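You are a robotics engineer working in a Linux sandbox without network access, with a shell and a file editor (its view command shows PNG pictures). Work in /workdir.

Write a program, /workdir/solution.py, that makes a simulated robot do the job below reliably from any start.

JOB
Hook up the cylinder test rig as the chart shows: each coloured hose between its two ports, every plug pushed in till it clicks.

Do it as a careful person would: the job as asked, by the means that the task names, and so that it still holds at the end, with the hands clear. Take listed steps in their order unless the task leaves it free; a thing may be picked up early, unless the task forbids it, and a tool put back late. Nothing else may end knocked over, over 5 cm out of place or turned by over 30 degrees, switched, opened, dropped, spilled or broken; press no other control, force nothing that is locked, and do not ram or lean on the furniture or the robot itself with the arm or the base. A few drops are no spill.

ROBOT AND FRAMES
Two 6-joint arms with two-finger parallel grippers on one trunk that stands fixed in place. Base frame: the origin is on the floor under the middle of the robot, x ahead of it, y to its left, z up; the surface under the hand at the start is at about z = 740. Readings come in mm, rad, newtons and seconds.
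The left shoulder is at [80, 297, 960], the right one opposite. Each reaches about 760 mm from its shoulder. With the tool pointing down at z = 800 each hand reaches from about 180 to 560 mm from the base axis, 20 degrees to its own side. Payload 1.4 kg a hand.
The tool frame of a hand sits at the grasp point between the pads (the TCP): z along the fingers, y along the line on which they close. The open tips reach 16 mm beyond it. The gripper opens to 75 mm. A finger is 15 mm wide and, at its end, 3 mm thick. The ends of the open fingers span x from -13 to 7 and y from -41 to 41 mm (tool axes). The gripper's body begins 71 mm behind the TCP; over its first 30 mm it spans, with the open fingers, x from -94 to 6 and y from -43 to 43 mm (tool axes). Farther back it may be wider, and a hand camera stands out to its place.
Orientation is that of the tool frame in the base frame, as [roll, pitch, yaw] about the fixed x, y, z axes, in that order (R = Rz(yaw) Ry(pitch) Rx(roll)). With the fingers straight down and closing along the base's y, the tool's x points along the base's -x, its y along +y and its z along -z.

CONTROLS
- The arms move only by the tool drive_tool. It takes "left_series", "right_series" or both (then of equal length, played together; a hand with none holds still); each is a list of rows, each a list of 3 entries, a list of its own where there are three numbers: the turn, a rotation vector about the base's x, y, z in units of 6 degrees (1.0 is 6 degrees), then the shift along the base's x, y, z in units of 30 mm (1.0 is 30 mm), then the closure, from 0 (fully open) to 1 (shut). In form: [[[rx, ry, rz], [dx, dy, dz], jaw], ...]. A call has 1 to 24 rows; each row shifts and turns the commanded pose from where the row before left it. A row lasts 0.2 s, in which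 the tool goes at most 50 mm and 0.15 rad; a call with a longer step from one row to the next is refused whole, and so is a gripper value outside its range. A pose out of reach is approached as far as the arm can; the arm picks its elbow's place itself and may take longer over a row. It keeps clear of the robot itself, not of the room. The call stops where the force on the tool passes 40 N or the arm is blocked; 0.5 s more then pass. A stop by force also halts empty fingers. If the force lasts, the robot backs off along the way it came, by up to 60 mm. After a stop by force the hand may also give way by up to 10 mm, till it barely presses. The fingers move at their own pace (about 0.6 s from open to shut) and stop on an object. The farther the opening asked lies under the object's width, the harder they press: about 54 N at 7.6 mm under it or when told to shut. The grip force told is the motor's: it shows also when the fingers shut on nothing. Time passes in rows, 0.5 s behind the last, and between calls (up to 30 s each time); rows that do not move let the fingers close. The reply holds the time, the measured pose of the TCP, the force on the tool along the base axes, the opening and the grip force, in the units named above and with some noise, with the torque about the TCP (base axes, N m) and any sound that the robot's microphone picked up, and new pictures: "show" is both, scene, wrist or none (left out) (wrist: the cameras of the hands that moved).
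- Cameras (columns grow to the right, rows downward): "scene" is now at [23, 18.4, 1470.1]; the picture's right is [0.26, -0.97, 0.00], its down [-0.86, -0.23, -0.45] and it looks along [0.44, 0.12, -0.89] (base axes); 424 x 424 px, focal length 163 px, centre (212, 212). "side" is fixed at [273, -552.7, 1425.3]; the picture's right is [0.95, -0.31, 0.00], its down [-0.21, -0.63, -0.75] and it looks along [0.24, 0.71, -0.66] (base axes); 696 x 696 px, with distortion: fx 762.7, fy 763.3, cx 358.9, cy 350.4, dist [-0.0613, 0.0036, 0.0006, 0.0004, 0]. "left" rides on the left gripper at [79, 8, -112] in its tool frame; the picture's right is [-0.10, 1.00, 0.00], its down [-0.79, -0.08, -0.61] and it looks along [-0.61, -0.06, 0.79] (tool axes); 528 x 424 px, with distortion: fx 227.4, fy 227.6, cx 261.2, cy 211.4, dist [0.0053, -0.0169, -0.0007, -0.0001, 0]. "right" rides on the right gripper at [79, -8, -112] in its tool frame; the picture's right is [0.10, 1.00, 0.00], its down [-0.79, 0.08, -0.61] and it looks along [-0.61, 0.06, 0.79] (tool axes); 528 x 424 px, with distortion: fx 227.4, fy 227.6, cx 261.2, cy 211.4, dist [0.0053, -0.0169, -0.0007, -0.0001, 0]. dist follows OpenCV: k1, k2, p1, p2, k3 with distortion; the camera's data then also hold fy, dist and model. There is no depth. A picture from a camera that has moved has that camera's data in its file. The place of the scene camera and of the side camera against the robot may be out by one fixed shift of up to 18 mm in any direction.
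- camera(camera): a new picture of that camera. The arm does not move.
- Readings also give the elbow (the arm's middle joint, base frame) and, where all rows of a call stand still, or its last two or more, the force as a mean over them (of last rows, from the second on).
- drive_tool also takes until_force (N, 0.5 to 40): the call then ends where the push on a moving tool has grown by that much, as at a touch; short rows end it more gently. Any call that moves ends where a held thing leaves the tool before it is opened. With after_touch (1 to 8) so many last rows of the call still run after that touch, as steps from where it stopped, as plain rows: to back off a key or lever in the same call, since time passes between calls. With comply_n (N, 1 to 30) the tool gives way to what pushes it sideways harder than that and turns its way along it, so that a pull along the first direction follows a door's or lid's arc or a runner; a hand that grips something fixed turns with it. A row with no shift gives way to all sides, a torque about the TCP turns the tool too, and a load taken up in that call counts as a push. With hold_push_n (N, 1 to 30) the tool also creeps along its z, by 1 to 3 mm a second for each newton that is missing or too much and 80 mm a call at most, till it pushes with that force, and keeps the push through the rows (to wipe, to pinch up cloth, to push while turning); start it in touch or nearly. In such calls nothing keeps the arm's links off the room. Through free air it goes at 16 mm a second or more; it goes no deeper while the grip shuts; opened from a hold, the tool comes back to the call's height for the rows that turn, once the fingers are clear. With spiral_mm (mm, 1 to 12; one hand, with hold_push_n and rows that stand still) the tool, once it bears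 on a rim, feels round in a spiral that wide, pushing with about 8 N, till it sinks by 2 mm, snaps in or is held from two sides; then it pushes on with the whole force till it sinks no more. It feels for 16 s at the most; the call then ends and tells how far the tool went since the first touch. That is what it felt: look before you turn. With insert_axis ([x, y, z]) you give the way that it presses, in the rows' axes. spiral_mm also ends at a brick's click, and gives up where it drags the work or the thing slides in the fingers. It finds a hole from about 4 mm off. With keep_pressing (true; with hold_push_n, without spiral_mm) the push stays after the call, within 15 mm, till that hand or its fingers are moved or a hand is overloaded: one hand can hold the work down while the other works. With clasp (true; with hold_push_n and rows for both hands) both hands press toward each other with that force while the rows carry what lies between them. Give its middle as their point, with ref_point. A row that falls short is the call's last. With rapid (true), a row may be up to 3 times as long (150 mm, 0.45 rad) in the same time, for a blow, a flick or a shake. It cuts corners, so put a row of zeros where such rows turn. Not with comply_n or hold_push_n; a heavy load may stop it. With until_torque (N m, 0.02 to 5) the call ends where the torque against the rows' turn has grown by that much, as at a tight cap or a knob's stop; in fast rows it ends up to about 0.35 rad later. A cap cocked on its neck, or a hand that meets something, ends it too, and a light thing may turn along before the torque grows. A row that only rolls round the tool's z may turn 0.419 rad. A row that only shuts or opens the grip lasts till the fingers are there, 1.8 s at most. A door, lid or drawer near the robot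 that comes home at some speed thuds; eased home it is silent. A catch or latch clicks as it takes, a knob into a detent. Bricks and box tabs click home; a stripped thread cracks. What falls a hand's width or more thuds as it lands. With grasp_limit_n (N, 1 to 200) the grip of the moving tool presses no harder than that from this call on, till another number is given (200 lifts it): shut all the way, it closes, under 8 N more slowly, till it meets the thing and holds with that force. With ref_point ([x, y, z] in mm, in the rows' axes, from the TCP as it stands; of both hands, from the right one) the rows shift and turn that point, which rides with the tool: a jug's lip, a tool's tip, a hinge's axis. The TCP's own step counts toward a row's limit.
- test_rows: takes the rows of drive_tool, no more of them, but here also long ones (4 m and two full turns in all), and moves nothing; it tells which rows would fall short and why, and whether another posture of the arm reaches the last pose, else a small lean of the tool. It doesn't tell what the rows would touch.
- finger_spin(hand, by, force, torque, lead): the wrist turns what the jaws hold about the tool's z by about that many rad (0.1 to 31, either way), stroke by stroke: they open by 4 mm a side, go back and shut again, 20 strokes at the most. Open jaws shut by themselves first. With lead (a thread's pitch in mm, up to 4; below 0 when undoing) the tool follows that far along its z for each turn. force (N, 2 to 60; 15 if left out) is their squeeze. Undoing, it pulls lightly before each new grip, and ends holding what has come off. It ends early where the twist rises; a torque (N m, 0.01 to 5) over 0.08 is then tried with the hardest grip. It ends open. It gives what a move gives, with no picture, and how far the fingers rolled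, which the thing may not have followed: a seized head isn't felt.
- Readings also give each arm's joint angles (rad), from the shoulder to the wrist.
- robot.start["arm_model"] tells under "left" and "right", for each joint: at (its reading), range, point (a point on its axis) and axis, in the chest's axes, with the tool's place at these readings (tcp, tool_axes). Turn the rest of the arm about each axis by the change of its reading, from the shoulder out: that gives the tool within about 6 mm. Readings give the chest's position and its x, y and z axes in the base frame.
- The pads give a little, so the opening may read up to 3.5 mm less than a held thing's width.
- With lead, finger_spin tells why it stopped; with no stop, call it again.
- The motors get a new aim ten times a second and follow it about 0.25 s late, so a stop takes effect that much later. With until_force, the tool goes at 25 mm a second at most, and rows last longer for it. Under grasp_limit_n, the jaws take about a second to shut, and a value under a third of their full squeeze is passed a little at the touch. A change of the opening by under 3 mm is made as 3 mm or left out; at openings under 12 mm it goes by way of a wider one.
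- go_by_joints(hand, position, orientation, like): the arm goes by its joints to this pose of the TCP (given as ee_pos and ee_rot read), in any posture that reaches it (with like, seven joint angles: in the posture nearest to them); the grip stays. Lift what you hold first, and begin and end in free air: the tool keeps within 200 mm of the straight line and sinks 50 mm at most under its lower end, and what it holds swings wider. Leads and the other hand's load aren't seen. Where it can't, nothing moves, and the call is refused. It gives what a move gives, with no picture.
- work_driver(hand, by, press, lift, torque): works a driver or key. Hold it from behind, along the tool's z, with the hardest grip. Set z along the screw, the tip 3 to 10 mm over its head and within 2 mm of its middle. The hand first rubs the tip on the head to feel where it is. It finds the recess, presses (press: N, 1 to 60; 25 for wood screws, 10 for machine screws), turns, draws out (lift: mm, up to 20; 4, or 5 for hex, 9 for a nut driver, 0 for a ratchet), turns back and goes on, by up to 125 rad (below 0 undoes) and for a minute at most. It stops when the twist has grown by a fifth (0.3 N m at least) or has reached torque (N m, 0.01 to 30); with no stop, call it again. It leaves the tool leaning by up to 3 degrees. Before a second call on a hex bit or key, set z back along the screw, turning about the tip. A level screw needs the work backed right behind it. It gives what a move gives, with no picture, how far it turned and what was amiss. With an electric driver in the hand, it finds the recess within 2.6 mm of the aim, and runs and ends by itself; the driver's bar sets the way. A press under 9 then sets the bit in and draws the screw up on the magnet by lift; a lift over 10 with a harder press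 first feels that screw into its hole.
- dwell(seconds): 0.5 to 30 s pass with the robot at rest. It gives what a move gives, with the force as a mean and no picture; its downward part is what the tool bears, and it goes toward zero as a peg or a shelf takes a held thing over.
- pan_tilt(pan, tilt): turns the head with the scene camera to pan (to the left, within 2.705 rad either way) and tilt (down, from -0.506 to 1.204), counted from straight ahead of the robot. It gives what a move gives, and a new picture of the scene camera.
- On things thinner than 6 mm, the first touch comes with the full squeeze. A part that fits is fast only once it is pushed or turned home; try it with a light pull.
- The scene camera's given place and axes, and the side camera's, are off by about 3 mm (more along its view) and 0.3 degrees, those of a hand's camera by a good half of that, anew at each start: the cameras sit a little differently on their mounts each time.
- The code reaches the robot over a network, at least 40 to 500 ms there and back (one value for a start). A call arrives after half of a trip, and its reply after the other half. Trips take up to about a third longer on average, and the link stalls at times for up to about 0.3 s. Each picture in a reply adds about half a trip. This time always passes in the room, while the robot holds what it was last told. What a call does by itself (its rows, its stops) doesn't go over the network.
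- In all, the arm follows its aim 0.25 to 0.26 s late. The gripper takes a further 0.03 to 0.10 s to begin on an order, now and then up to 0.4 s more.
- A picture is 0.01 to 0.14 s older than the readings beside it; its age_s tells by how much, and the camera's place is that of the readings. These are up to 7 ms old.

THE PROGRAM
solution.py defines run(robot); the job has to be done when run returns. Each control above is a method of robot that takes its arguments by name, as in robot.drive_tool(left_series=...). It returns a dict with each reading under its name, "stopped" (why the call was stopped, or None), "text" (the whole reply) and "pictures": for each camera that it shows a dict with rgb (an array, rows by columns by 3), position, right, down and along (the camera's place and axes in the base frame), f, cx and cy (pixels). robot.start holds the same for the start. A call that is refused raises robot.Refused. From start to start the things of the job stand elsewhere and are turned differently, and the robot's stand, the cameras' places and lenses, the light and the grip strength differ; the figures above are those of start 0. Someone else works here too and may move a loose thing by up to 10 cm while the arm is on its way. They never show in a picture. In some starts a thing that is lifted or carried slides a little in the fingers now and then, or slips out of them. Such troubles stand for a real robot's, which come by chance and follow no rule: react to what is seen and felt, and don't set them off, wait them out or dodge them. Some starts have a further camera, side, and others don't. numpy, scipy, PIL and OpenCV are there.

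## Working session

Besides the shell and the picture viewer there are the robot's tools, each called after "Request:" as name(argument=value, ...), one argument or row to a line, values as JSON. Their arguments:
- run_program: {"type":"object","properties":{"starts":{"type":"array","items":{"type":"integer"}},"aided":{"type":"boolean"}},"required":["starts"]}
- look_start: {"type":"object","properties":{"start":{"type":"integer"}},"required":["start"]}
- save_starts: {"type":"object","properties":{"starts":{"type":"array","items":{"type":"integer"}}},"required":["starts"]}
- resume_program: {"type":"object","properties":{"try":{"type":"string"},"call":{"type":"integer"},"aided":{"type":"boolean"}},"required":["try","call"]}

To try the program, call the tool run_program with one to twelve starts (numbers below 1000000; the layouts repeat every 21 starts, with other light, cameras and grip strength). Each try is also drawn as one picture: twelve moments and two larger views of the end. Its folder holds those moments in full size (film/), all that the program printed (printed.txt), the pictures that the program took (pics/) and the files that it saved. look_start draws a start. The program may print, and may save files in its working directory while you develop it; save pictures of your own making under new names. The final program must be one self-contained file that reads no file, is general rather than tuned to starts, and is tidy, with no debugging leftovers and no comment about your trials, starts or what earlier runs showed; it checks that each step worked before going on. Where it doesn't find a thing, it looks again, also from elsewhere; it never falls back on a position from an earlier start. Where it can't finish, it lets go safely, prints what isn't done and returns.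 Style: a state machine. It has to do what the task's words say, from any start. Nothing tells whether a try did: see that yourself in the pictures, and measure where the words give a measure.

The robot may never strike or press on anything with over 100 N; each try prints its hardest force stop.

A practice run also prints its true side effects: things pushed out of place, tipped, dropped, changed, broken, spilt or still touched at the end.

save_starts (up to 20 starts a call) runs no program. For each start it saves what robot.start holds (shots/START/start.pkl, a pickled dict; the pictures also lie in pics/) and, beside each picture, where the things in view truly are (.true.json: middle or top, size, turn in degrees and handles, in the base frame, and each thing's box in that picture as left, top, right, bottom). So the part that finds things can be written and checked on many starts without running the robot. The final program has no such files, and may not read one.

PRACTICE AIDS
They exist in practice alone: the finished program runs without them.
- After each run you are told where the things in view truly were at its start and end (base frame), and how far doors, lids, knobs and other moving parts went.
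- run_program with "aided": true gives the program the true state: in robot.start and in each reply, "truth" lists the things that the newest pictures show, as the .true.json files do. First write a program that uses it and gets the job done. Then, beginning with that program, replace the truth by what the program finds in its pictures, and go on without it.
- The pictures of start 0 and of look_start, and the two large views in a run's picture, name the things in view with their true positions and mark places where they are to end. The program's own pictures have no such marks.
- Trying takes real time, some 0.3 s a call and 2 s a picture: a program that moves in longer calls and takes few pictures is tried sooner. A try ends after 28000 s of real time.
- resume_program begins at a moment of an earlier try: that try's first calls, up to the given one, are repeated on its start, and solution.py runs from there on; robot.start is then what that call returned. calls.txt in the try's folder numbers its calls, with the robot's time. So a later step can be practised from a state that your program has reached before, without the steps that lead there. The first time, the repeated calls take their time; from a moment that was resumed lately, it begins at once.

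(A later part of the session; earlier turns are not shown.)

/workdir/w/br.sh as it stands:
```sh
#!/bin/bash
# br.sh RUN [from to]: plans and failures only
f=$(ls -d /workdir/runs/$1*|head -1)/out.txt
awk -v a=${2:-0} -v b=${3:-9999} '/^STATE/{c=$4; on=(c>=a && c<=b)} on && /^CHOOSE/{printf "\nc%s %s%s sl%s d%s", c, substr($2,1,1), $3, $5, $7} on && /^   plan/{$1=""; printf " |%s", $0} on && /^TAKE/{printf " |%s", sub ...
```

Request:
run_program(
  starts=[231000,231001,231002,231003,231005,231006,231009,231010,231014,231004,231017,231018],
)

```text
start 231000: the program ran to its end; ended at 1146 s after 525 calls; force stops 0; side effects: none; picture: runs/047_start231000/film.png
truly, at the start (base frame, mm): red air hose middle [399.0, 262.0, 748.0]; red hose plug middle [338.0, 406.0, 747.0], turned -158.0 degrees; red hose plug middle [454.0, 116.0, 748.0], turned 22.0 degrees; yellow air hose middle [423.0, 89.0, 744.0]; yellow hose plug middle [349.0, 226.0, 747.0], turned -146.0 degrees; yellow hose plug middle [475.0, -57.0, 747.0], turned 15.0 degrees; green air hose middle [248.0, 41.0, 744.0]; green hose plug middle [235.0, 197.0, 747.0], turned -178.0 degrees; green hose plug middle [260.0, -114.0, 747.0], turned 5.0 degrees; blue air hose middle [378.0, 49.0, 746.0]; blue hose plug middle [462.0, 247.0, 748.0], turned -33.0 degrees; blue hose plug middle [368.0, -168.0, 748.0], turned -171.0 degrees; teal mailer right inner wall middle [333.0, 506.0, 741.0], turned to 0.0 degrees (shut 90.0, open 0.0); steel tyre middle [403.0, -270.0, 752.0], turned -90.0 degrees; teal mailer right wall top middle [333.0, 535.0, 741.0], turned to 0.0 degrees (shut 90.0, open 0.0); teal mailer right outer wall middle [333.0, 565.0, 741.0], turned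 to -0.0 degrees (shut 90.0, open 0.0)
truly, at the end (base frame, mm): red air hose middle [385.0, 314.0, 779.0]; red hose plug middle [469.0, 360.0, 782.0], turned -85.0 degrees; red hose plug middle [469.0, 280.0, 782.0], turned -91.0 degrees; yellow air hose middle [384.0, 179.0, 780.0]; yellow hose plug middle [469.0, 225.0, 782.0], turned 90.0 degrees; yellow hose plug middle [469.0, 145.0, 782.0], turned 100.0 degrees; green air hose middle [384.0, 14.0, 775.0]; green hose plug middle [469.0, 49.0, 782.0], turned 91.0 degrees; green hose plug middle [469.0, -31.0, 782.0], turned 90.0 degrees; blue air hose middle [365.0, -22.0, 771.0]; blue hose plug middle [469.0, 97.0, 782.0], turned -91.0 degrees; blue hose plug middle [469.0, -131.0, 782.0], turned 92.0 degrees; teal mailer right wall top middle [333.0, 535.0, 741.0], turned to 0.0 degrees (shut 90.0, open 0.0); teal mailer right inner wall middle [333.0, 506.0, 741.0], turned to 0.0 degrees (shut 90.0, open 0.0); teal mailer right outer wall middle [333.0, 565.0, 741.0], turned to -0.0 degrees (shut 90.0, open 0.0); teal mailer right front ear middle [251.0, 571.0, 741.0], turned to -0.0 degrees (shut 90.0, open 0.0)
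truly, parts that move: teal mailer right inner wall turns from 90 (shut) to 0 (open) degrees: 0 at the start, 0 to 0 on the way, 0 at the end; teal mailer right wall top turns from 90 (shut) to 0 (open) degrees: 0 at the start, 0 to 0 on the way, 0 at the end; teal mailer right outer wall turns from 90 (shut) to 0 (open) degrees: -0 at the start, -0 to -0 on the way, -0 at the end; teal mailer right front ear turns from 90 (shut) to 0 (open) degrees: -0 at the start, -0 to -0 on the way, -0 at the end; teal mailer right back ear turns from 90 (shut) to 0 (open) degrees: 0 at the start, 0 to 0 on the way, 0 at the end

start 231001: the program ran to its end; ended at 957 s after 464 calls; force stops 0; side effects: none; picture: runs/047_start231001/film.png
truly, at the start (base frame, mm): red air hose middle [339.0, 100.0, 744.0]; red hose plug middle [278.0, 243.0, 747.0], turned -160.0 degrees; red hose plug middle [399.0, -44.0, 749.0], turned 9.0 degrees; yellow air hose middle [476.0, 101.0, 746.0]; yellow hose plug middle [419.0, 246.0, 747.0], turned 25.0 degrees; yellow hose plug middle [524.0, -47.0, 748.0], turned -167.0 degrees; green air hose middle [361.0, -12.0, 747.0]; green hose plug middle [372.0, 143.0, 748.0], turned -2.0 degrees; green hose plug middle [356.0, -168.0, 748.0], turned 175.0 degrees; blue air hose middle [447.0, 79.0, 744.0]; blue hose plug middle [515.0, 289.0, 747.0], turned -20.0 degrees; blue hose plug middle [385.0, -134.0, 748.0], turned 169.0 degrees; teal mailer right inner wall middle [383.0, 456.0, 741.0], turned to 0.0 degrees (shut 90.0, open 0.0); steel tyre middle [453.0, -320.0, 752.0], turned -90.0 degrees; teal mailer right wall top middle [383.0, 485.0, 741.0], turned to 0.0 degrees (shut 90.0, open 0.0); teal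 mailer right front ear middle [301.0, 520.0, 741.0], turned to -0.0 degrees (shut 90.0, open 0.0)
truly, at the end (base frame, mm): red air hose middle [435.0, 275.0, 773.0]; red hose plug middle [519.0, 310.0, 782.0], turned -154.0 degrees; red hose plug middle [519.0, 230.0, 782.0], turned 81.0 degrees; yellow air hose middle [435.0, 138.0, 774.0]; yellow hose plug middle [519.0, 175.0, 782.0], turned 91.0 degrees; yellow hose plug middle [519.0, 95.0, 782.0], turned 89.0 degrees; green air hose middle [435.0, -36.0, 773.0]; green hose plug middle [519.0, -1.0, 781.0], turned 99.0 degrees; green hose plug middle [519.0, -81.0, 782.0], turned 65.0 degrees; blue air hose middle [416.0, -62.0, 763.0]; blue hose plug middle [519.0, 47.0, 782.0], turned -123.0 degrees; blue hose plug middle [519.0, -181.0, 782.0], turned -85.0 degrees; teal mailer right front ear middle [301.0, 520.0, 741.0], turned to -0.0 degrees (shut 90.0, open 0.0); teal mailer right outer wall middle [383.0, 515.0, 741.0], turned to -0.0 degrees (shut 90.0, open 0.0); teal mailer right wall top middle [383.0, 485.0, 741.0], turned to 0.0 degrees (shut 90.0, open 0.0); teal mailer right inner wall middle [383.0, 456.0, 741.0], turned to 0.0 degrees (shut 90.0, open 0.0)
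truly, parts that move: teal mailer right inner wall turns from 90 (shut) to 0 (open) degrees: 0 at the start, 0 to 0 on the way, 0 at the end; teal mailer right wall top turns from 90 (shut) to 0 (open) degrees: 0 at the start, 0 to 0 on the way, 0 at the end; teal mailer right front ear turns from 90 (shut) to 0 (open) degrees: -0 at the start, -0 to -0 on the way, -0 at the end; teal mailer right outer wall turns from 90 (shut) to 0 (open) degrees: -0 at the start, -0 to -0 on the way, -0 at the end; teal mailer right back ear turns from 90 (shut) to 0 (open) degrees: 0 at the start, 0 to 0 on the way, 0 at the end; teal mailer right lid wing turns from 90 (shut) to 0 (open) degrees: 0 at the start, 0 to 0 on the way, 0 at the end

start 231002: the program ran to its end; ended at 857 s after 435 calls; force stops 0; side effects: none; picture: runs/047_start231002/film.png
truly, at the start (base frame, mm): red air hose middle [464.0, 155.0, 746.0]; red hose plug middle [419.0, 305.0, 747.0], turned -166.0 degrees; red hose plug middle [517.0, 8.0, 748.0], turned 40.0 degrees; yellow air hose middle [500.0, 66.0, 746.0]; yellow hose plug middle [501.0, 222.0, 748.0], turned 0.0 degrees; yellow hose plug middle [510.0, -90.0, 748.0], turned -177.0 degrees; green air hose middle [359.0, -126.0, 744.0]; green hose plug middle [342.0, 29.0, 747.0], turned -176.0 degrees; green hose plug middle [376.0, -281.0, 747.0], turned 6.0 degrees; blue air hose middle [472.0, -25.0, 744.0]; blue hose plug middle [426.0, 191.0, 747.0], turned 9.0 degrees; blue hose plug middle [519.0, -241.0, 747.0], turned 10.0 degrees; steel tyre middle [453.0, -370.0, 752.0], turned -90.0 degrees; flanged inner race middle [398.0, -450.0, 758.0], turned -90.0 degrees; teal mailer right inner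 wall middle [383.0, 406.0, 741.0], turned to 0.0 degrees (shut 90.0, open 0.0)
truly, at the end (base frame, mm): red air hose middle [435.0, 226.0, 774.0]; red hose plug middle [519.0, 260.0, 782.0], turned -95.0 degrees; red hose plug middle [519.0, 180.0, 782.0], turned 77.0 degrees; yellow air hose middle [435.0, 89.0, 774.0]; yellow hose plug middle [519.0, 125.0, 782.0], turned 92.0 degrees; yellow hose plug middle [519.0, 45.0, 782.0], turned 87.0 degrees; green air hose middle [435.0, -85.0, 773.0]; green hose plug middle [519.0, -51.0, 782.0], turned 97.0 degrees; green hose plug middle [519.0, -131.0, 782.0], turned -82.0 degrees; blue air hose middle [416.0, -112.0, 764.0]; blue hose plug middle [519.0, -3.0, 782.0], turned 88.0 degrees; blue hose plug middle [519.0, -231.0, 782.0], turned -87.0 degrees; teal mailer right front ear middle [301.0, 470.0, 741.0], turned to -0.0 degrees (shut 90.0, open 0.0); teal mailer front wall middle [300.0, 585.0, 741.0], turned to 0.0 degrees (shut 90.0, open 0.0); flanged inner race middle [398.0, -450.0, 758.0], turned -90.0 degrees; teal mailer right outer wall middle [383.0, 465.0, 741.0], turned to -0.0 degrees (shut 90.0, open 0.0)
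truly, parts that move: teal mailer right inner wall turns from 90 (shut) to 0 (open) degrees: 0 at the start, 0 to 0 on the way, 0 at the end; teal mailer right front ear turns from 90 (shut) to 0 (open) degrees: -0 at the start, -0 to -0 on the way, -0 at the end; teal mailer front wall turns from 90 (shut) to 0 (open) degrees: 0 at the start, 0 to 0 on the way, 0 at the end; teal mailer right outer wall turns from 90 (shut) to 0 (open) degrees: -0 at the start, -0 to -0 on the way, -0 at the end; teal mailer right wall top turns from 90 (shut) to 0 (open) degrees: 0 at the start, 0 to 0 on the way, 0 at the end; teal mailer right back ear turns from 90 (shut) to 0 (open) degrees: 0 at the start, 0 to 0 on the way, 0 at the end

start 231003: the program ran to its end; ended at 812 s after 440 calls; force stops 0; side effects: none; picture: runs/047_start231003/film.png
truly, at the start (base frame, mm): red air hose middle [296.0, 5.0, 744.0]; red hose plug middle [245.0, 153.0, 747.0], turned 13.0 degrees; red hose plug middle [348.0, -142.0, 747.0], turned 16.0 degrees; yellow air hose middle [403.0, -181.0, 747.0]; yellow hose plug middle [332.0, -42.0, 748.0], turned -154.0 degrees; yellow hose plug middle [455.0, -327.0, 747.0], turned 19.0 degrees; green air hose middle [256.0, -189.0, 744.0]; green hose plug middle [220.0, -37.0, 747.0], turned -169.0 degrees; green hose plug middle [292.0, -341.0, 747.0], turned 13.0 degrees; blue air hose middle [409.0, -147.0, 744.0]; blue hose plug middle [461.0, 68.0, 747.0], turned -16.0 degrees; blue hose plug middle [358.0, -362.0, 747.0], turned -26.0 degrees; teal mailer right inner wall middle [333.0, 306.0, 741.0], turned to 0.0 degrees (shut 90.0, open 0.0); teal mailer right wall top middle [333.0, 335.0, 741.0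], turned to 0.0 degrees (shut 90.0, open 0.0); steel tyre middle [403.0, -470.0, 752.0], turned -90.0 degrees; teal mailer right outer wall middle [333.0, 365.0, 741.0], turned to -0.0 degrees (shut 90.0, open 0.0)
truly, at the end (base frame, mm): red air hose middle [385.0, 126.0, 775.0]; red hose plug middle [469.0, 160.0, 782.0], turned -94.0 degrees; yellow air hose middle [385.0, -17.0, 777.0]; yellow hose plug middle [469.0, 25.0, 782.0], turned -90.0 degrees; yellow hose plug middle [469.0, -55.0, 781.0], turned -90.0 degrees; green air hose middle [385.0, -186.0, 773.0]; green hose plug middle [469.0, -151.0, 782.0], turned 94.0 degrees; green hose plug middle [469.0, -231.0, 782.0], turned 47.0 degrees; blue air hose middle [366.0, -212.0, 762.0]; blue hose plug middle [469.0, -103.0, 782.0], turned 105.0 degrees; blue hose plug middle [469.0, -331.0, 782.0], turned -82.0 degrees; flanged inner race middle [348.0, -550.0, 758.0], turned -90.0 degrees; teal mailer middle [333.0, 485.0, 741.0], turned -90.0 degrees; teal mailer front wall middle [250.0, 485.0, 741.0], turned to 0.0 degrees (shut 90.0, open 0.0); teal mailer left outer wall middle [333.0, 605.0, 741.0], turned to -0.0 degrees (shut 90.0, open 0.0); teal mailer left front ear middle [251.0, 600.0, 741.0], turned to -0.0 degrees (shut 90.0, open 0.0)
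truly, parts that move: teal mailer right inner wall turns from 90 (shut) to 0 (open) degrees: 0 at the start, 0 to 0 on the way, 0 at the end; teal mailer right wall top turns from 90 (shut) to 0 (open) degrees: 0 at the start, 0 to 0 on the way, 0 at the end; teal mailer right outer wall turns from 90 (shut) to 0 (open) degrees: -0 at the start, -0 to -0 on the way, -0 at the end; teal mailer front wall turns from 90 (shut) to 0 (open) degrees: 0 at the start, 0 to 0 on the way, 0 at the end; teal mailer left outer wall turns from 90 (shut) to 0 (open) degrees: -0 at the start, -0 to -0 on the way, -0 at the end; teal mailer left front ear turns from 90 (shut) to 0 (open) degrees: -0 at the start, -0 to -0 on the way, -0 at the end; teal mailer right front ear turns from 90 (shut) to 0 (open) degrees: -0 at the start, -0 to -0 on the way, -0 at the end; teal mailer right back ear turns from 90 (shut) to 0 (open) degrees: 0 at the start, 0 to 0 on the way, 0 at the end

start 231005: the program ran to its end; ended at 907 s after 481 calls; force stops 0; side effects: none; picture: runs/047_start231005/film.png
truly, at the start (base frame, mm): red air hose middle [380.0, 21.0, 744.0]; red hose plug middle [357.0, 175.0, 747.0], turned -173.0 degrees; red hose plug middle [415.0, -131.0, 747.0], turned 16.0 degrees; yellow air hose middle [491.0, -13.0, 744.0]; yellow hose plug middle [471.0, 142.0, 747.0], turned 7.0 degrees; yellow hose plug middle [510.0, -168.0, 747.0], turned -173.0 degrees; green air hose middle [456.0, -142.0, 744.0]; green hose plug middle [441.0, 14.0, 747.0], turned -179.0 degrees; green hose plug middle [471.0, -297.0, 747.0], turned 6.0 degrees; blue air hose middle [379.0, -109.0, 746.0]; blue hose plug middle [446.0, 100.0, 748.0],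 turned -18.0 degrees; blue hose plug middle [356.0, -327.0, 747.0], turned -178.0 degrees; teal mailer right front ear middle [301.0, 420.0, 741.0], turned to -0.0 degrees (shut 90.0, open 0.0); teal mailer front wall middle [300.0, 535.0, 741.0], turned to 0.0 degrees (shut 90.0, open 0.0); teal mailer right outer wall middle [383.0, 415.0, 741.0], turned to -0.0 degrees (shut 90.0, open 0.0); teal mailer right wall top middle [383.0, 385.0, 741.0], turned to 0.0 degrees (shut 90.0, open 0.0)
truly, at the end (base frame, mm): red air hose middle [435.0, 175.0, 773.0]; red hose plug middle [519.0, 210.0, 782.0], turned -108.0 degrees; red hose plug middle [519.0, 130.0, 781.0], turned 76.0 degrees; yellow air hose middle [435.0, 38.0, 775.0]; yellow hose plug middle [519.0, 75.0, 782.0], turned 91.0 degrees; yellow hose plug middle [519.0, -5.0, 782.0], turned 89.0 degrees; green air hose middle [434.0, -138.0, 775.0]; green hose plug middle [519.0, -101.0, 782.0], turned 90.0 degrees; green hose plug middle [519.0, -181.0, 782.0], turned 91.0 degrees; blue air hose middle [416.0, -162.0, 763.0]; blue hose plug middle [519.0, -53.0, 782.0], turned 100.0 degrees; blue hose plug middle [519.0, -281.0, 782.0], turned -87.0 degrees; teal mailer front wall middle [300.0, 535.0, 741.0], turned to 0.0 degrees (shut 90.0, open 0.0); teal mailer middle [383.0, 535.0, 741.0], turned -90.0 degrees; flanged inner race middle [398.0, -500.0, 758.0], turned -90.0 degrees; teal mailer right front ear middle [301.0, 420.0, 741.0], turned to -0.0 degrees (shut 90.0, open 0.0)
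truly, parts that move: teal mailer right front ear turns from 90 (shut) to 0 (open) degrees: -0 at the start, -0 to -0 on the way, -0 at the end; teal mailer front wall turns from 90 (shut) to 0 (open) degrees: 0 at the start, 0 to 0 on the way, 0 at the end; teal mailer right outer wall turns from 90 (shut) to 0 (open) degrees: -0 at the start, -0 to -0 on the way, -0 at the end; teal mailer right wall top turns from 90 (shut) to 0 (open) degrees: 0 at the start, 0 to 0 on the way, 0 at the end; teal mailer right inner wall turns from 90 (shut) to 0 (open) degrees: 0 at the start, 0 to 0 on the way, 0 at the end; teal mailer left front ear turns from 90 (shut) to 0 (open) degrees: -0 at the start, -0 to -0 on the way, -0 at the end; teal mailer right back ear turns from 90 (shut) to 0 (open) degrees: 0 at the start, 0 to 0 on the way, 0 at the end

start 231006: the program ran to its end; ended at 962 s after 468 calls; force stops 1, the hardest at 55 N; side effects: none; picture: runs/047_start231006/film.png
truly, at the start (base frame, mm): red air hose middle [439.0, 187.0, 744.0]; red hose plug middle [431.0, 343.0, 747.0], turned 3.0 degrees; red hose plug middle [443.0, 31.0, 747.0], turned 180.0 degrees; yellow air hose middle [371.0, 27.0, 744.0]; yellow hose plug middle [406.0, 179.0, 747.0], turned -11.0 degrees; yellow hose plug middle [322.0, -120.0, 747.0], turned 157.0 degrees; green air hose middle [255.0, -26.0, 744.0]; green hose plug middle [286.0, 127.0, 747.0], turned 164.0 degrees; green hose plug middle [225.0, -179.0, 747.0], turned -11.0 degrees; blue air hose middle [346.0, 76.0, 747.0]; blue hose plug middle [331.0, 290.0, 748.0], turned 170.0 degrees; blue hose plug middle [437.0, -120.0, 747.0], turned 40.0 degrees; teal mailer right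 inner wall middle [333.0, 406.0, 741.0], turned to 0.0 degrees (shut 90.0, open 0.0); teal mailer right wall top middle [333.0, 435.0, 741.0], turned to 0.0 degrees (shut 90.0, open 0.0); teal mailer right outer wall middle [333.0, 465.0, 741.0], turned to -0.0 degrees (shut 90.0, open 0.0); teal mailer right front ear middle [251.0, 470.0, 741.0], turned to -0.0 degrees (shut 90.0, open 0.0)
truly, at the end (base frame, mm): red air hose middle [385.0, 225.0, 773.0]; red hose plug middle [469.0, 260.0, 782.0], turned 111.0 degrees; red hose plug middle [469.0, 180.0, 782.0], turned 84.0 degrees; yellow air hose middle [385.0, 88.0, 774.0]; yellow hose plug middle [469.0, 125.0, 782.0], turned -118.0 degrees; yellow hose plug middle [469.0, 45.0, 782.0], turned -88.0 degrees; green air hose middle [384.0, -90.0, 771.0]; green hose plug middle [469.0, -51.0, 782.0], turned 95.0 degrees; green hose plug middle [468.0, -131.0, 782.0], turned -80.0 degrees; blue air hose middle [369.0, -113.0, 774.0]; blue hose plug middle [469.0, -3.0, 781.0], turned 88.0 degrees; blue hose plug middle [469.0, -231.0, 782.0], turned 91.0 degrees; teal mailer right outer wall middle [333.0, 465.0, 741.0], turned to -0.0 degrees (shut 90.0, open 0.0); teal mailer right front ear middle [251.0, 470.0, 741.0], turned to -0.0 degrees (shut 90.0, open 0.0); teal mailer middle [333.0, 585.0, 741.0], turned -90.0 degrees; flanged inner race middle [348.0, -450.0, 758.0], turned -90.0 degrees
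truly, parts that move: teal mailer right inner wall turns from 90 (shut) to 0 (open) degrees: 0 at the start, 0 to 0 on the way, 0 at the end; teal mailer right wall top turns from 90 (shut) to 0 (open) degrees: 0 at the start, 0 to 0 on the way, 0 at the end; teal mailer right outer wall turns from 90 (shut) to 0 (open) degrees: -0 at the start, -0 to -0 on the way, -0 at the end; teal mailer right front ear turns from 90 (shut) to 0 (open) degrees: -0 at the start, -0 to -0 on the way, -0 at the end; teal mailer front wall turns from 90 (shut) to 0 (open) degrees: 0 at the start, 0 to 0 on the way, 0 at the end; teal mailer right back ear turns from 90 (shut) to 0 (open) degrees: 0 at the start, 0 to 0 on the way, 0 at the end

start 231009: the program ran to its end; ended at 936 s after 455 calls; force stops 0; side effects: none; picture: runs/047_start231009/film.png
truly, at the start (base frame, mm): red air hose middle [374.0, 38.0, 744.0]; red hose plug middle [359.0, 193.0, 747.0], turned 6.0 degrees; red hose plug middle [389.0, -117.0, 747.0], turned 7.0 degrees; yellow air hose middle [468.0, 59.0, 746.0]; yellow hose plug middle [476.0, 215.0, 747.0], turned 177.0 degrees; yellow hose plug middle [449.0, -96.0, 748.0], turned 8.0 degrees; green air hose middle [302.0, 15.0, 744.0]; green hose plug middle [285.0, 170.0, 747.0], turned -176.0 degrees; green hose plug middle [318.0, -140.0, 747.0], turned 6.0 degrees; blue air hose middle [462.0, -53.0, 744.0]; blue hose plug middle [410.0, 162.0, 747.0], turned 13.0 degrees; blue hose plug middle [510.0, -268.0, 747.0], turned -162.0 degrees; teal mailer right inner wall middle [383.0, 406.0, 741.0], turned to 0.0 degrees (shut 90.0, open 0.0); steel tyre middle [453.0, -370.0, 752.0], turned -90.0 degrees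; teal mailer right wall top middle [383.0, 435.0, 741.0], turned to 0.0 degrees (shut 90.0, open 0.0); teal mailer right front ear middle [301.0, 470.0, 741.0], turned to -0.0 degrees (shut 90.0, open 0.0)
truly, at the end (base frame, mm): red air hose middle [435.0, 224.0, 774.0]; red hose plug middle [518.0, 260.0, 782.0], turned 95.0 degrees; red hose plug middle [519.0, 180.0, 782.0], turned 88.0 degrees; yellow air hose middle [434.0, 80.0, 779.0]; yellow hose plug middle [519.0, 125.0, 782.0], turned 89.0 degrees; yellow hose plug middle [519.0, 45.0, 782.0], turned 92.0 degrees; green air hose middle [435.0, -86.0, 773.0]; green hose plug middle [519.0, -51.0, 782.0], turned 101.0 degrees; green hose plug middle [519.0, -131.0, 782.0], turned -63.0 degrees; blue air hose middle [416.0, -112.0, 763.0]; blue hose plug middle [519.0, -3.0, 782.0], turned -102.0 degrees; blue hose plug middle [519.0, -231.0, 782.0], turned -90.0 degrees; teal mailer right front ear middle [301.0, 470.0, 741.0], turned to -0.0 degrees (shut 90.0, open 0.0); teal mailer front wall middle [300.0, 585.0, 741.0], turned to 0.0 degrees (shut 90.0, open 0.0); teal mailer right outer wall middle [383.0, 465.0, 741.0], turned to -0.0 degrees (shut 90.0, open 0.0); flanged inner race middle [398.0, -450.0, 758.0], turned -90.0 degrees
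truly, parts that move: teal mailer right inner wall turns from 90 (shut) to 0 (open) degrees: 0 at the start, 0 to 0 on the way, 0 at the end; teal mailer right wall top turns from 90 (shut) to 0 (open) degrees: 0 at the start, 0 to 0 on the way, 0 at the end; teal mailer right front ear turns from 90 (shut) to 0 (open) degrees: -0 at the start, -0 to -0 on the way, -0 at the end; teal mailer front wall turns from 90 (shut) to 0 (open) degrees: 0 at the start, 0 to 0 on the way, 0 at the end; teal mailer right outer wall turns from 90 (shut) to 0 (open) degrees: -0 at the start, -0 to -0 on the way, -0 at the end; teal mailer right back ear turns from 90 (shut) to 0 (open) degrees: 0 at the start, 0 to 0 on the way, 0 at the end

start 231010: the program ran to its end; ended at 942 s after 495 calls; force stops 0; side effects: none; picture: runs/047_start231010/film.png
truly, at the start (base frame, mm): red air hose middle [397.0, 29.0, 744.0]; red hose plug middle [433.0, 180.0, 747.0], turned -13.0 degrees; red hose plug middle [360.0, -123.0, 747.0], turned -12.0 degrees; yellow air hose middle [481.0, -164.0, 744.0]; yellow hose plug middle [478.0, -8.0, 747.0], turned 1.0 degrees; yellow hose plug middle [485.0, -320.0, 747.0], turned -180.0 degrees; green air hose middle [289.0, -96.0, 744.0]; green hose plug middle [307.0, 59.0, 747.0], turned 171.0 degrees; green hose plug middle [271.0, -251.0, 747.0], turned -6.0 degrees; blue air hose middle [441.0, -80.0, 744.0]; blue hose plug middle [506.0, 132.0, 747.0], turned -18.0 degrees; blue hose plug middle [376.0, -291.0, 747.0], turned -18.0 degrees; teal mailer right front ear middle [301.0, 370.0, 741.0], turned to -0.0 degrees (shut 90.0, open 0.0); teal mailer front wall middle [300.0, 485.0, 741.0],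 turned to 0.0 degrees (shut 90.0, open 0.0); teal mailer right outer wall middle [383.0, 365.0, 741.0], turned to -0.0 degrees (shut 90.0, open 0.0); teal mailer middle [383.0, 485.0, 741.0], turned -90.0 degrees
truly, at the end (base frame, mm): red air hose middle [435.0, 125.0, 773.0]; red hose plug middle [519.0, 160.0, 782.0], turned 103.0 degrees; red hose plug middle [519.0, 80.0, 781.0], turned 81.0 degrees; yellow air hose middle [435.0, -12.0, 773.0]; yellow hose plug middle [519.0, 25.0, 782.0], turned 91.0 degrees; yellow hose plug middle [519.0, -55.0, 781.0], turned 88.0 degrees; green air hose middle [434.0, -189.0, 777.0]; green hose plug middle [519.0, -151.0, 782.0], turned 90.0 degrees; green hose plug middle [519.0, -231.0, 782.0], turned 90.0 degrees; blue air hose middle [417.0, -214.0, 765.0]; blue hose plug middle [519.0, -103.0, 782.0], turned -91.0 degrees; blue hose plug middle [519.0, -331.0, 782.0], turned -90.0 degrees; teal mailer front wall middle [300.0, 485.0, 741.0], turned to 0.0 degrees (shut 90.0, open 0.0); teal mailer left front ear middle [301.0, 600.0, 741.0], turned to -0.0 degrees (shut 90.0, open 0.0); teal mailer middle [383.0, 485.0, 741.0], turned -90.0 degrees; flanged inner race middle [398.0, -550.0, 758.0], turned -90.0 degrees
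truly, parts that move: teal mailer right front ear turns from 90 (shut) to 0 (open) degrees: -0 at the start, -0 to -0 on the way, -0 at the end; teal mailer front wall turns from 90 (shut) to 0 (open) degrees: 0 at the start, 0 to 0 on the way, 0 at the end; teal mailer right outer wall turns from 90 (shut) to 0 (open) degrees: -0 at the start, -0 to -0 on the way, -0 at the end; teal mailer right inner wall turns from 90 (shut) to 0 (open) degrees: 0 at the start, 0 to 0 on the way, 0 at the end; teal mailer left front ear turns from 90 (shut) to 0 (open) degrees: -0 at the start, -0 to -0 on the way, -0 at the end; teal mailer left outer wall turns from 90 (shut) to 0 (open) degrees: -0 at the start, -0 to -0 on the way, -0 at the end; teal mailer right wall top turns from 90 (shut) to 0 (open) degrees: 0 at the start, 0 to 0 on the way, 0 at the end; teal mailer right back ear turns from 90 (shut) to 0 (open) degrees: 0 at the start, 0 to 0 on the way, 0 at the end

start 231014: the program ran to its end; ended at 844 s after 497 calls; force stops 0; side effects: none; picture: runs/047_start231014/film.png
truly, at the start (base frame, mm): red air hose middle [326.0, 204.0, 744.0]; red hose plug middle [333.0, 360.0, 747.0], turned -2.0 degrees; red hose plug middle [320.0, 48.0, 747.0], turned -1.0 degrees; yellow air hose middle [448.0, 197.0, 744.0]; yellow hose plug middle [420.0, 351.0, 747.0], turned -171.0 degrees; yellow hose plug middle [475.0, 44.0, 747.0], turned 9.0 degrees; green air hose middle [273.0, 113.0, 744.0]; green hose plug middle [220.0, 260.0, 747.0], turned -162.0 degrees; green hose plug middle [326.0, -34.0, 747.0], turned 20.0 degrees; blue air hose middle [466.0, 14.0, 746.0]; blue hose plug middle [462.0, 235.0, 748.0], turned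 19.0 degrees; blue hose plug middle [479.0, -207.0, 747.0], turned -175.0 degrees; teal mailer right inner wall middle [333.0, 506.0, 741.0], turned to 0.0 degrees (shut 90.0, open 0.0); teal mailer right wall top middle [333.0, 535.0, 741.0], turned to 0.0 degrees (shut 90.0, open 0.0); steel tyre middle [403.0, -270.0, 752.0], turned -90.0 degrees; teal mailer right outer wall middle [333.0, 565.0, 741.0], turned to -0.0 degrees (shut 90.0, open 0.0)
truly, at the end (base frame, mm): red air hose middle [385.0, 325.0, 773.0]; red hose plug middle [469.0, 360.0, 782.0], turned 102.0 degrees; red hose plug middle [469.0, 280.0, 781.0], turned 88.0 degrees; yellow air hose middle [385.0, 189.0, 774.0]; yellow hose plug middle [469.0, 225.0, 782.0], turned 90.0 degrees; yellow hose plug middle [469.0, 145.0, 782.0], turned 88.0 degrees; green air hose middle [385.0, 14.0, 773.0]; green hose plug middle [469.0, 49.0, 782.0], turned 94.0 degrees; green hose plug middle [469.0, -31.0, 782.0], turned 62.0 degrees; blue air hose middle [366.0, -13.0, 764.0]; blue hose plug middle [469.0, 97.0, 781.0], turned -92.0 degrees; blue hose plug middle [469.0, -131.0, 782.0], turned -91.0 degrees; teal mailer right inner wall middle [333.0, 506.0, 741.0], turned to 0.0 degrees (shut 90.0, open 0.0); teal mailer right wall top middle [333.0, 535.0, 741.0], turned to 0.0 degrees (shut 90.0, open 0.0); teal mailer right outer wall middle [333.0, 565.0, 741.0], turned to -0.0 degrees (shut 90.0, open 0.0); teal mailer right front ear middle [251.0, 570.0, 741.0], turned to -0.0 degrees (shut 90.0, open 0.0)
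truly, parts that move: teal mailer right inner wall turns from 90 (shut) to 0 (open) degrees: 0 at the start, 0 to 0 on the way, 0 at the end; teal mailer right wall top turns from 90 (shut) to 0 (open) degrees: 0 at the start, 0 to 0 on the way, 0 at the end; teal mailer right outer wall turns from 90 (shut) to 0 (open) degrees: -0 at the start, -0 to -0 on the way, -0 at the end; teal mailer right front ear turns from 90 (shut) to 0 (open) degrees: -0 at the start, -0 to -0 on the way, -0 at the end; teal mailer right back ear turns from 90 (shut) to 0 (open) degrees: 0 at the start, 0 to 0 on the way, 0 at the end

start 231004: the program ran to its end; ended at 1103 s after 585 calls; force stops 0; side effects: none; picture: runs/047_start231004/film.png
truly, at the start (base frame, mm): red air hose middle [234.0, 77.0, 744.0]; red hose plug middle [270.0, 229.0, 747.0], turned -13.0 degrees; red hose plug middle [199.0, -75.0, 747.0], turned -12.0 degrees; yellow air hose middle [415.0, 100.0, 744.0]; yellow hose plug middle [417.0, 256.0, 747.0], turned -1.0 degrees; yellow hose plug middle [413.0, -56.0, 747.0], turned 178.0 degrees; green air hose middle [266.0, -59.0, 744.0]; green hose plug middle [256.0, 97.0, 747.0], turned -179.0 degrees; green hose plug middle [275.0, -214.0, 747.0], turned 4.0 degrees; blue air hose middle [347.0, 65.0, 744.0]; blue hose plug middle [377.0, 284.0, 747.0], turned -8.0 degrees; blue hose plug middle [317.0, -154.0, 747.0], turned -8.0 degrees; steel tyre middle [353.0, -320.0, 752.0], turned -90.0 degrees; teal mailer right inner wall middle [283.0, 456.0, 741.0], turned to 0.0 degrees (shut 90.0, open 0.0); teal mailer right wall top middle [283.0, 485.0, 741.0], turned to 0.0 degrees (shut 90.0, open 0.0); flanged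 inner race middle [298.0, -400.0, 758.0], turned -90.0 degrees
truly, at the end (base frame, mm): red air hose middle [336.0, 276.0, 773.0]; red hose plug middle [419.0, 310.0, 782.0], turned -90.0 degrees; red hose plug middle [419.0, 230.0, 781.0], turned 83.0 degrees; yellow air hose middle [335.0, 140.0, 775.0]; yellow hose plug middle [419.0, 175.0, 782.0], turned 94.0 degrees; yellow hose plug middle [419.0, 95.0, 782.0], turned 88.0 degrees; green air hose middle [335.0, -36.0, 774.0]; green hose plug middle [419.0, -1.0, 782.0], turned 92.0 degrees; green hose plug middle [419.0, -81.0, 782.0], turned -86.0 degrees; blue air hose middle [316.0, -62.0, 763.0]; blue hose plug middle [419.0, 47.0, 782.0], turned 131.0 degrees; blue hose plug middle [419.0, -181.0, 782.0], turned -82.0 degrees; teal mailer right outer wall middle [283.0, 515.0, 741.0], turned to -0.0 degrees (shut 90.0, open 0.0); teal mailer right wall top middle [283.0, 485.0, 741.0], turned to 0.0 degrees (shut 90.0, open 0.0); teal mailer right inner wall middle [283.0, 456.0, 741.0], turned to 0.0 degrees (shut 90.0, open 0.0); teal mailer right back ear middle [365.0, 520.0, 741.0], turned to 0.0 degrees (shut 90.0, open 0.0)
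truly, parts that move: teal mailer right inner wall turns from 90 (shut) to 0 (open) degrees: 0 at the start, 0 to 0 on the way, 0 at the end; teal mailer right wall top turns from 90 (shut) to 0 (open) degrees: 0 at the start, 0 to 0 on the way, 0 at the end; teal mailer right outer wall turns from 90 (shut) to 0 (open) degrees: -0 at the start, -0 to -0 on the way, -0 at the end; teal mailer right back ear turns from 90 (shut) to 0 (open) degrees: 0 at the start, 0 to 0 on the way, 0 at the end; teal mailer right front ear turns from 90 (shut) to 0 (open) degrees: -0 at the start, -0 to -0 on the way, -0 at the end

start 231017: the program ran to its end; ended at 853 s after 485 calls; force stops 0; side effects: none; picture: runs/047_start231017/film.png
truly, at the start (base frame, mm): red air hose middle [390.0, 224.0, 744.0]; red hose plug middle [405.0, 379.0, 747.0], turned -5.0 degrees; red hose plug middle [376.0, 68.0, 747.0], turned -4.0 degrees; yellow air hose middle [497.0, 187.0, 744.0]; yellow hose plug middle [515.0, 342.0, 747.0], turned -7.0 degrees; yellow hose plug middle [479.0, 32.0, 747.0], turned 172.0 degrees; green air hose middle [312.0, 112.0, 744.0]; green hose plug middle [329.0, 267.0, 747.0], turned 172.0 degrees; green hose plug middle [296.0, -43.0, 747.0], turned -6.0 degrees; blue air hose middle [458.0, 28.0, 744.0]; blue hose plug middle [423.0, 246.0, 747.0], turned 8.0 degrees; blue hose plug middle [493.0, -190.0, 747.0], turned 9.0 degrees; steel tyre middle [453.0, -270.0, 752.0], turned -90.0 degrees; teal mailer right inner wall middle [383.0, 506.0, 741.0], turned to 0.0 degrees (shut 90.0, open 0.0); teal mailer right wall top middle [383.0, 535.0, 741.0], turned to 0.0 degrees (shut 90.0, open 0.0); flanged inner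 race middle [398.0, -350.0, 758.0], turned -90.0 degrees
truly, at the end (base frame, mm): red air hose middle [435.0, 326.0, 774.0]; red hose plug middle [519.0, 360.0, 782.0], turned -101.0 degrees; red hose plug middle [519.0, 280.0, 782.0], turned 81.0 degrees; yellow air hose middle [435.0, 189.0, 774.0]; yellow hose plug middle [519.0, 225.0, 782.0], turned 90.0 degrees; yellow hose plug middle [519.0, 145.0, 782.0], turned 87.0 degrees; green air hose middle [435.0, 15.0, 773.0]; green hose plug middle [519.0, 49.0, 782.0], turned 94.0 degrees; green hose plug middle [519.0, -31.0, 782.0], turned 83.0 degrees; blue air hose middle [416.0, -12.0, 763.0]; blue hose plug middle [519.0, 97.0, 782.0], turned -94.0 degrees; blue hose plug middle [519.0, -131.0, 782.0], turned -88.0 degrees; teal mailer right front ear middle [301.0, 570.0, 741.0], turned to -0.0 degrees (shut 90.0, open 0.0); teal mailer right wall top middle [383.0, 535.0, 741.0], turned to 0.0 degrees (shut 90.0, open 0.0); teal mailer right inner wall middle [383.0, 506.0, 741.0], turned to 0.0 degrees (shut 90.0, open 0.0); teal mailer right outer wall middle [383.0, 565.0, 741.0], turned to -0.0 degrees (shut 90.0, open 0.0)
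truly, parts that move: teal mailer right inner wall turns from 90 (shut) to 0 (open) degrees: 0 at the start, 0 to 0 on the way, 0 at the end; teal mailer right wall top turns from 90 (shut) to 0 (open) degrees: 0 at the start, 0 to 0 on the way, 0 at the end; teal mailer right front ear turns from 90 (shut) to 0 (open) degrees: -0 at the start, -0 to -0 on the way, -0 at the end; teal mailer right outer wall turns from 90 (shut) to 0 (open) degrees: -0 at the start, -0 to -0 on the way, -0 at the end; teal mailer right back ear turns from 90 (shut) to 0 (open) degrees: 0 at the start, 0 to 0 on the way, 0 at the end; teal mailer right lid wing turns from 90 (shut) to 0 (open) degrees: 0 at the start, 0 to 0 on the way, 0 at the end

start 231018: the program ran to its end; ended at 1320 s after 687 calls; force stops 0; side effects: none; picture: runs/047_start231018/film.png
truly, at the start (base frame, mm): red air hose middle [321.0, 144.0, 744.0]; red hose plug middle [264.0, 289.0, 747.0], turned -159.0 degrees; red hose plug middle [381.0, 0.0, 747.0], turned 21.0 degrees; yellow air hose middle [489.0, 104.0, 744.0]; yellow hose plug middle [500.0, 260.0, 747.0], turned -5.0 degrees; yellow hose plug middle [477.0, -52.0, 747.0], turned 175.0 degrees; green air hose middle [317.0, 7.0, 745.0]; green hose plug middle [342.0, 161.0, 748.0], turned 115.0 degrees; green hose plug middle [294.0, -147.0, 747.0], turned -7.0 degrees; blue air hose middle [481.0, 222.0, 744.0]; blue hose plug middle [538.0, 436.0, 747.0], turned -15.0 degrees; blue hose plug middle [424.0, 8.0, 747.0], turned -15.0 degrees; teal mailer right inner wall middle [383.0, 506.0, 741.0], turned to 0.0 degrees (shut 90.0, open 0.0); teal mailer right wall top middle [383.0, 535.0, 741.0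], turned to 0.0 degrees (shut 90.0, open 0.0); steel tyre middle [453.0, -270.0, 752.0], turned -90.0 degrees; teal mailer right outer wall middle [383.0, 565.0, 741.0], turned to -0.0 degrees (shut 90.0, open 0.0)
truly, at the end (base frame, mm): red air hose middle [435.0, 325.0, 774.0]; red hose plug middle [519.0, 360.0, 782.0], turned 101.0 degrees; red hose plug middle [519.0, 280.0, 782.0], turned 86.0 degrees; yellow air hose middle [435.0, 186.0, 774.0]; yellow hose plug middle [519.0, 225.0, 782.0], turned 124.0 degrees; yellow hose plug middle [519.0, 145.0, 782.0], turned 86.0 degrees; green air hose middle [435.0, 14.0, 773.0]; green hose plug middle [519.0, 49.0, 782.0], turned 96.0 degrees; green hose plug middle [519.0, -31.0, 782.0], turned -79.0 degrees; blue air hose middle [416.0, -18.0, 769.0]; blue hose plug middle [519.0, 97.0, 782.0], turned -89.0 degrees; blue hose plug middle [519.0, -131.0, 782.0], turned -91.0 degrees; teal mailer right front ear middle [301.0, 570.0, 741.0], turned to -0.0 degrees (shut 90.0, open 0.0); teal mailer right inner wall middle [383.0, 506.0, 741.0], turned to 0.0 degrees (shut 90.0, open 0.0); teal mailer right wall top middle [383.0, 535.0, 741.0], turned to 0.0 degrees (shut 90.0, open 0.0); teal mailer right outer wall middle [383.0, 565.0, 741.0], turned to -0.0 degrees (shut 90.0, open 0.0)
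truly, parts that move: teal mailer right inner wall turns from 90 (shut) to 0 (open) degrees: 0 at the start, 0 to 0 on the way, 0 at the end; teal mailer right wall top turns from 90 (shut) to 0 (open) degrees: 0 at the start, 0 to 0 on the way, 0 at the end; teal mailer right outer wall turns from 90 (shut) to 0 (open) degrees: -0 at the start, -0 to -0 on the way, -0 at the end; teal mailer right front ear turns from 90 (shut) to 0 (open) degrees: -0 at the start, -0 to -0 on the way, -0 at the end; teal mailer right back ear turns from 90 (shut) to 0 (open) degrees: 0 at the start, 0 to 0 on the way, 0 at the end; teal mailer right lid wing turns from 90 (shut) to 0 (open) degrees: 0 at the start, 0 to 0 on the way, 0 at the end
```

```bash
cd /workdir/runs; for d in 047_*; do echo "$d snaps $(grep -c 'heard: snap' $d/out.txt) gaps $(grep '   gap' $d/out.txt | tail -8 | awk '{printf "%s:%s ", $2,$3}') $(grep -E 'FAILED|Not done' $d/out.txt | sed 's/FAILED//' | sort | uniq -c | tr -s ' ' | tr '\n' ';')"; done; cd ..; w/br.sh 047_start231006; grep -n -i -B6 -A6 "stop" runs/047_start231006/out.txt | cut -c1-220 | head -60
```

```text
047_start231000 snaps 8 gaps AIR:-0.8 IN:-1.1 OUT:0.3 P:0.2 A:-0.2 B:1.0 1:-0.2 2:-0.2  
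047_start231001 snaps 7 gaps IN:-1.2 OUT:0.7 P:0.6 A:0.2 B:0.0 B:1.7 1:0.4 2:-0.4  
047_start231002 snaps 8 gaps AIR:-0.4 IN:-1.3 OUT:0.5 P:0.9 A:-2.4 B:0.7 1:0.4 2:-0.2  
047_start231003 snaps 8 gaps AIR:-1.0 IN:-1.2 OUT:0.6 P:-3.0 A:-0.1 B:0.6 1:0.2 2:-0.4  
047_start231004 snaps 8 gaps AIR:-0.3 IN:-0.4 OUT:0.5 P:1.6 A:-0.1 B:0.7 1:0.3 2:-0.5  
047_start231005 snaps 8 gaps AIR:-0.5 IN:1.1 OUT:0.7 P:0.8 A:-0.1 B:0.2 1:0.3 2:-0.1   1 the right arm was held up;
047_start231006 snaps 8 gaps AIR:0.5 IN:-0.9 OUT:0.2 P:0.3 A:0.7 B:0.7 1:1.6 2:-0.1  
047_start231009 snaps 8 gaps AIR:-0.9 IN:-0.9 OUT:0.5 P:0.7 A:0.7 B:1.0 1:-0.7 2:-0.4   1 the green plug is not seen in the fingers;
047_start231010 snaps 8 gaps AIR:-0.7 IN:-0.8 OUT:0.8 P:1.5 A:0.4 B:0.9 1:0.6 2:-0.1  
047_start231014 snaps 8 gaps AIR:-0.6 IN:-1.1 OUT:0.4 P:0.1 A:1.3 B:1.0 1:0.9 2:-0.5   1 no room to take the green hose; 1 the left arm was held up;
047_start231017 snaps 8 gaps AIR:-0.2 IN:-0.6 OUT:0.8 P:0.3 A:-0.4 B:1.0 1:-0.1 2:-0.2   1 the blue plug is not seen in the fingers;
047_start231018 snaps 8 gaps AIR:-0.4 IN:-0.6 OUT:0.5 P:-0.1 A:-0.1 B:1.1 1:-0.4 2:-0.4   1 the blue plug is not seen in the fingers;

c27 g0 sl55 d313 | move green [-263 -174 -101] [[-73 -205 -67]] cost -88 |r yaw79 r0
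c49 g0 sl53 d266 | move blue [-54 -116 -51] [[-73 -265 -57]] cost -27 |r yaw-51 r0
c71 g0 sl53 d267 | plug green [-73 -201 -68] cost 23 |r yaw-61 r-21 SHORT
c115 g1 sl47 d280 | plug green [-213 76 108] cost 0 |r yaw108 r0
c155 y0 sl59 d280 | move blue [-99 -268 -72] [[-73 -285 -69]] cost -21 |r yaw-73 r0
c176 y0 sl59 d280 | move blue [-173 135 99] [[-217 115 105]] cost -19 |r yaw99 r0
c197 y0 sl59 d281 | plug yellow [-82 180 73] cost 0 |l yaw73 r0
c233 y1 sl53 d266 | plug yellow [-182 -84 -99] cost 20 |l yaw-100 r21
c273 b0 sl70 d382 | plug blue [-80 -291 -68] cost 0 |r yaw-68 r0
c312 b1 sl71 d383 | move blue [-130 9 90] [[-198 -28 91]] cost -31 |r yaw90 r0
c336 b1 sl55 d389 | plug blue [-243 92 121] cost 0 |r yaw121 r0
c377 r0 sl84 d227 | plug red [-59 342 91] cost 0 |l yaw92 r0
c412 r1 sl34 d287 | plug red [-261 104 -124] cost 2 |l yaw-125 r0
171-   press 20.0 depth 4.5 tip [11.5  0.6  2.5] [-0.5 47.9  0.7] F [-23.3   1.9  10.4] rel [1.3 3. ]
172-   press 21.5 depth 5.0 tip [13.   1.5  4.5] [ 1.3 46.9  1. ] F [-26.6  -0.5   0.8] rel [2.3 8.2]
173-   press 23.0 depth 8.4 tip [15.3  1.9  6.7] [ 0.8 44.6  0.3] F [-22.9  -3.3  -4.8] rel [2.1 8.6]
174-   press 24.5 depth 8.6 tip [15.   0.3  5.9] [-1.6 45.6 -0.1] F [-21.1   0.    3.6] rel [0.4 6.2]
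175-   press 26.0 depth 7.1 tip [15.7 -0.7  6.1] [-1.  48.3  0.5] F [-28.5   2.1   9.3] rel [0.4 8. ]
176-   press 27.5 depth 11.3 tip [21.3 -0.6  9.7] [ 0.8 48.1  0.6] F [-33.3  -0.8   0.3] rel [ 1.4 12.6] heard: snap
177:  SHORT stopped in row 4 (right hand): the force on the tool passed its limit at 55 N (the readings are from after the stop); the commanded pose is now the measured one []
178-right move [-100.  -125.6  165.     1.4   31.5    0. ] err [-0.3 -1.3  0.1  0.1  0.3  0.1] F [ 0.  -0.5 -1.9] w 24.1
179-STATE inspect call 111 cpu 18 t 234 01:25:42
180-STATE survey call 111 cpu 18 t 234 01:25:42
181-right move [-205. -150.  190.    0.    5.    0.] err [-0.1 -0.2 -0.5  0.3  0.1 -0.2] F [ 0.7  0.7 -0.7] w 24.1
182-  view #20 right ports 0 edges 238 innov [1.  0.6 0.2] [-0.   0.   0.2]
183-left move [-205.  150.  190.    0.    5.    0.] err [ 2.1 -2.3 -0.4 -1.2  0.5 -0.6] F [-3.   0.5 -0.7] w 24.1
```

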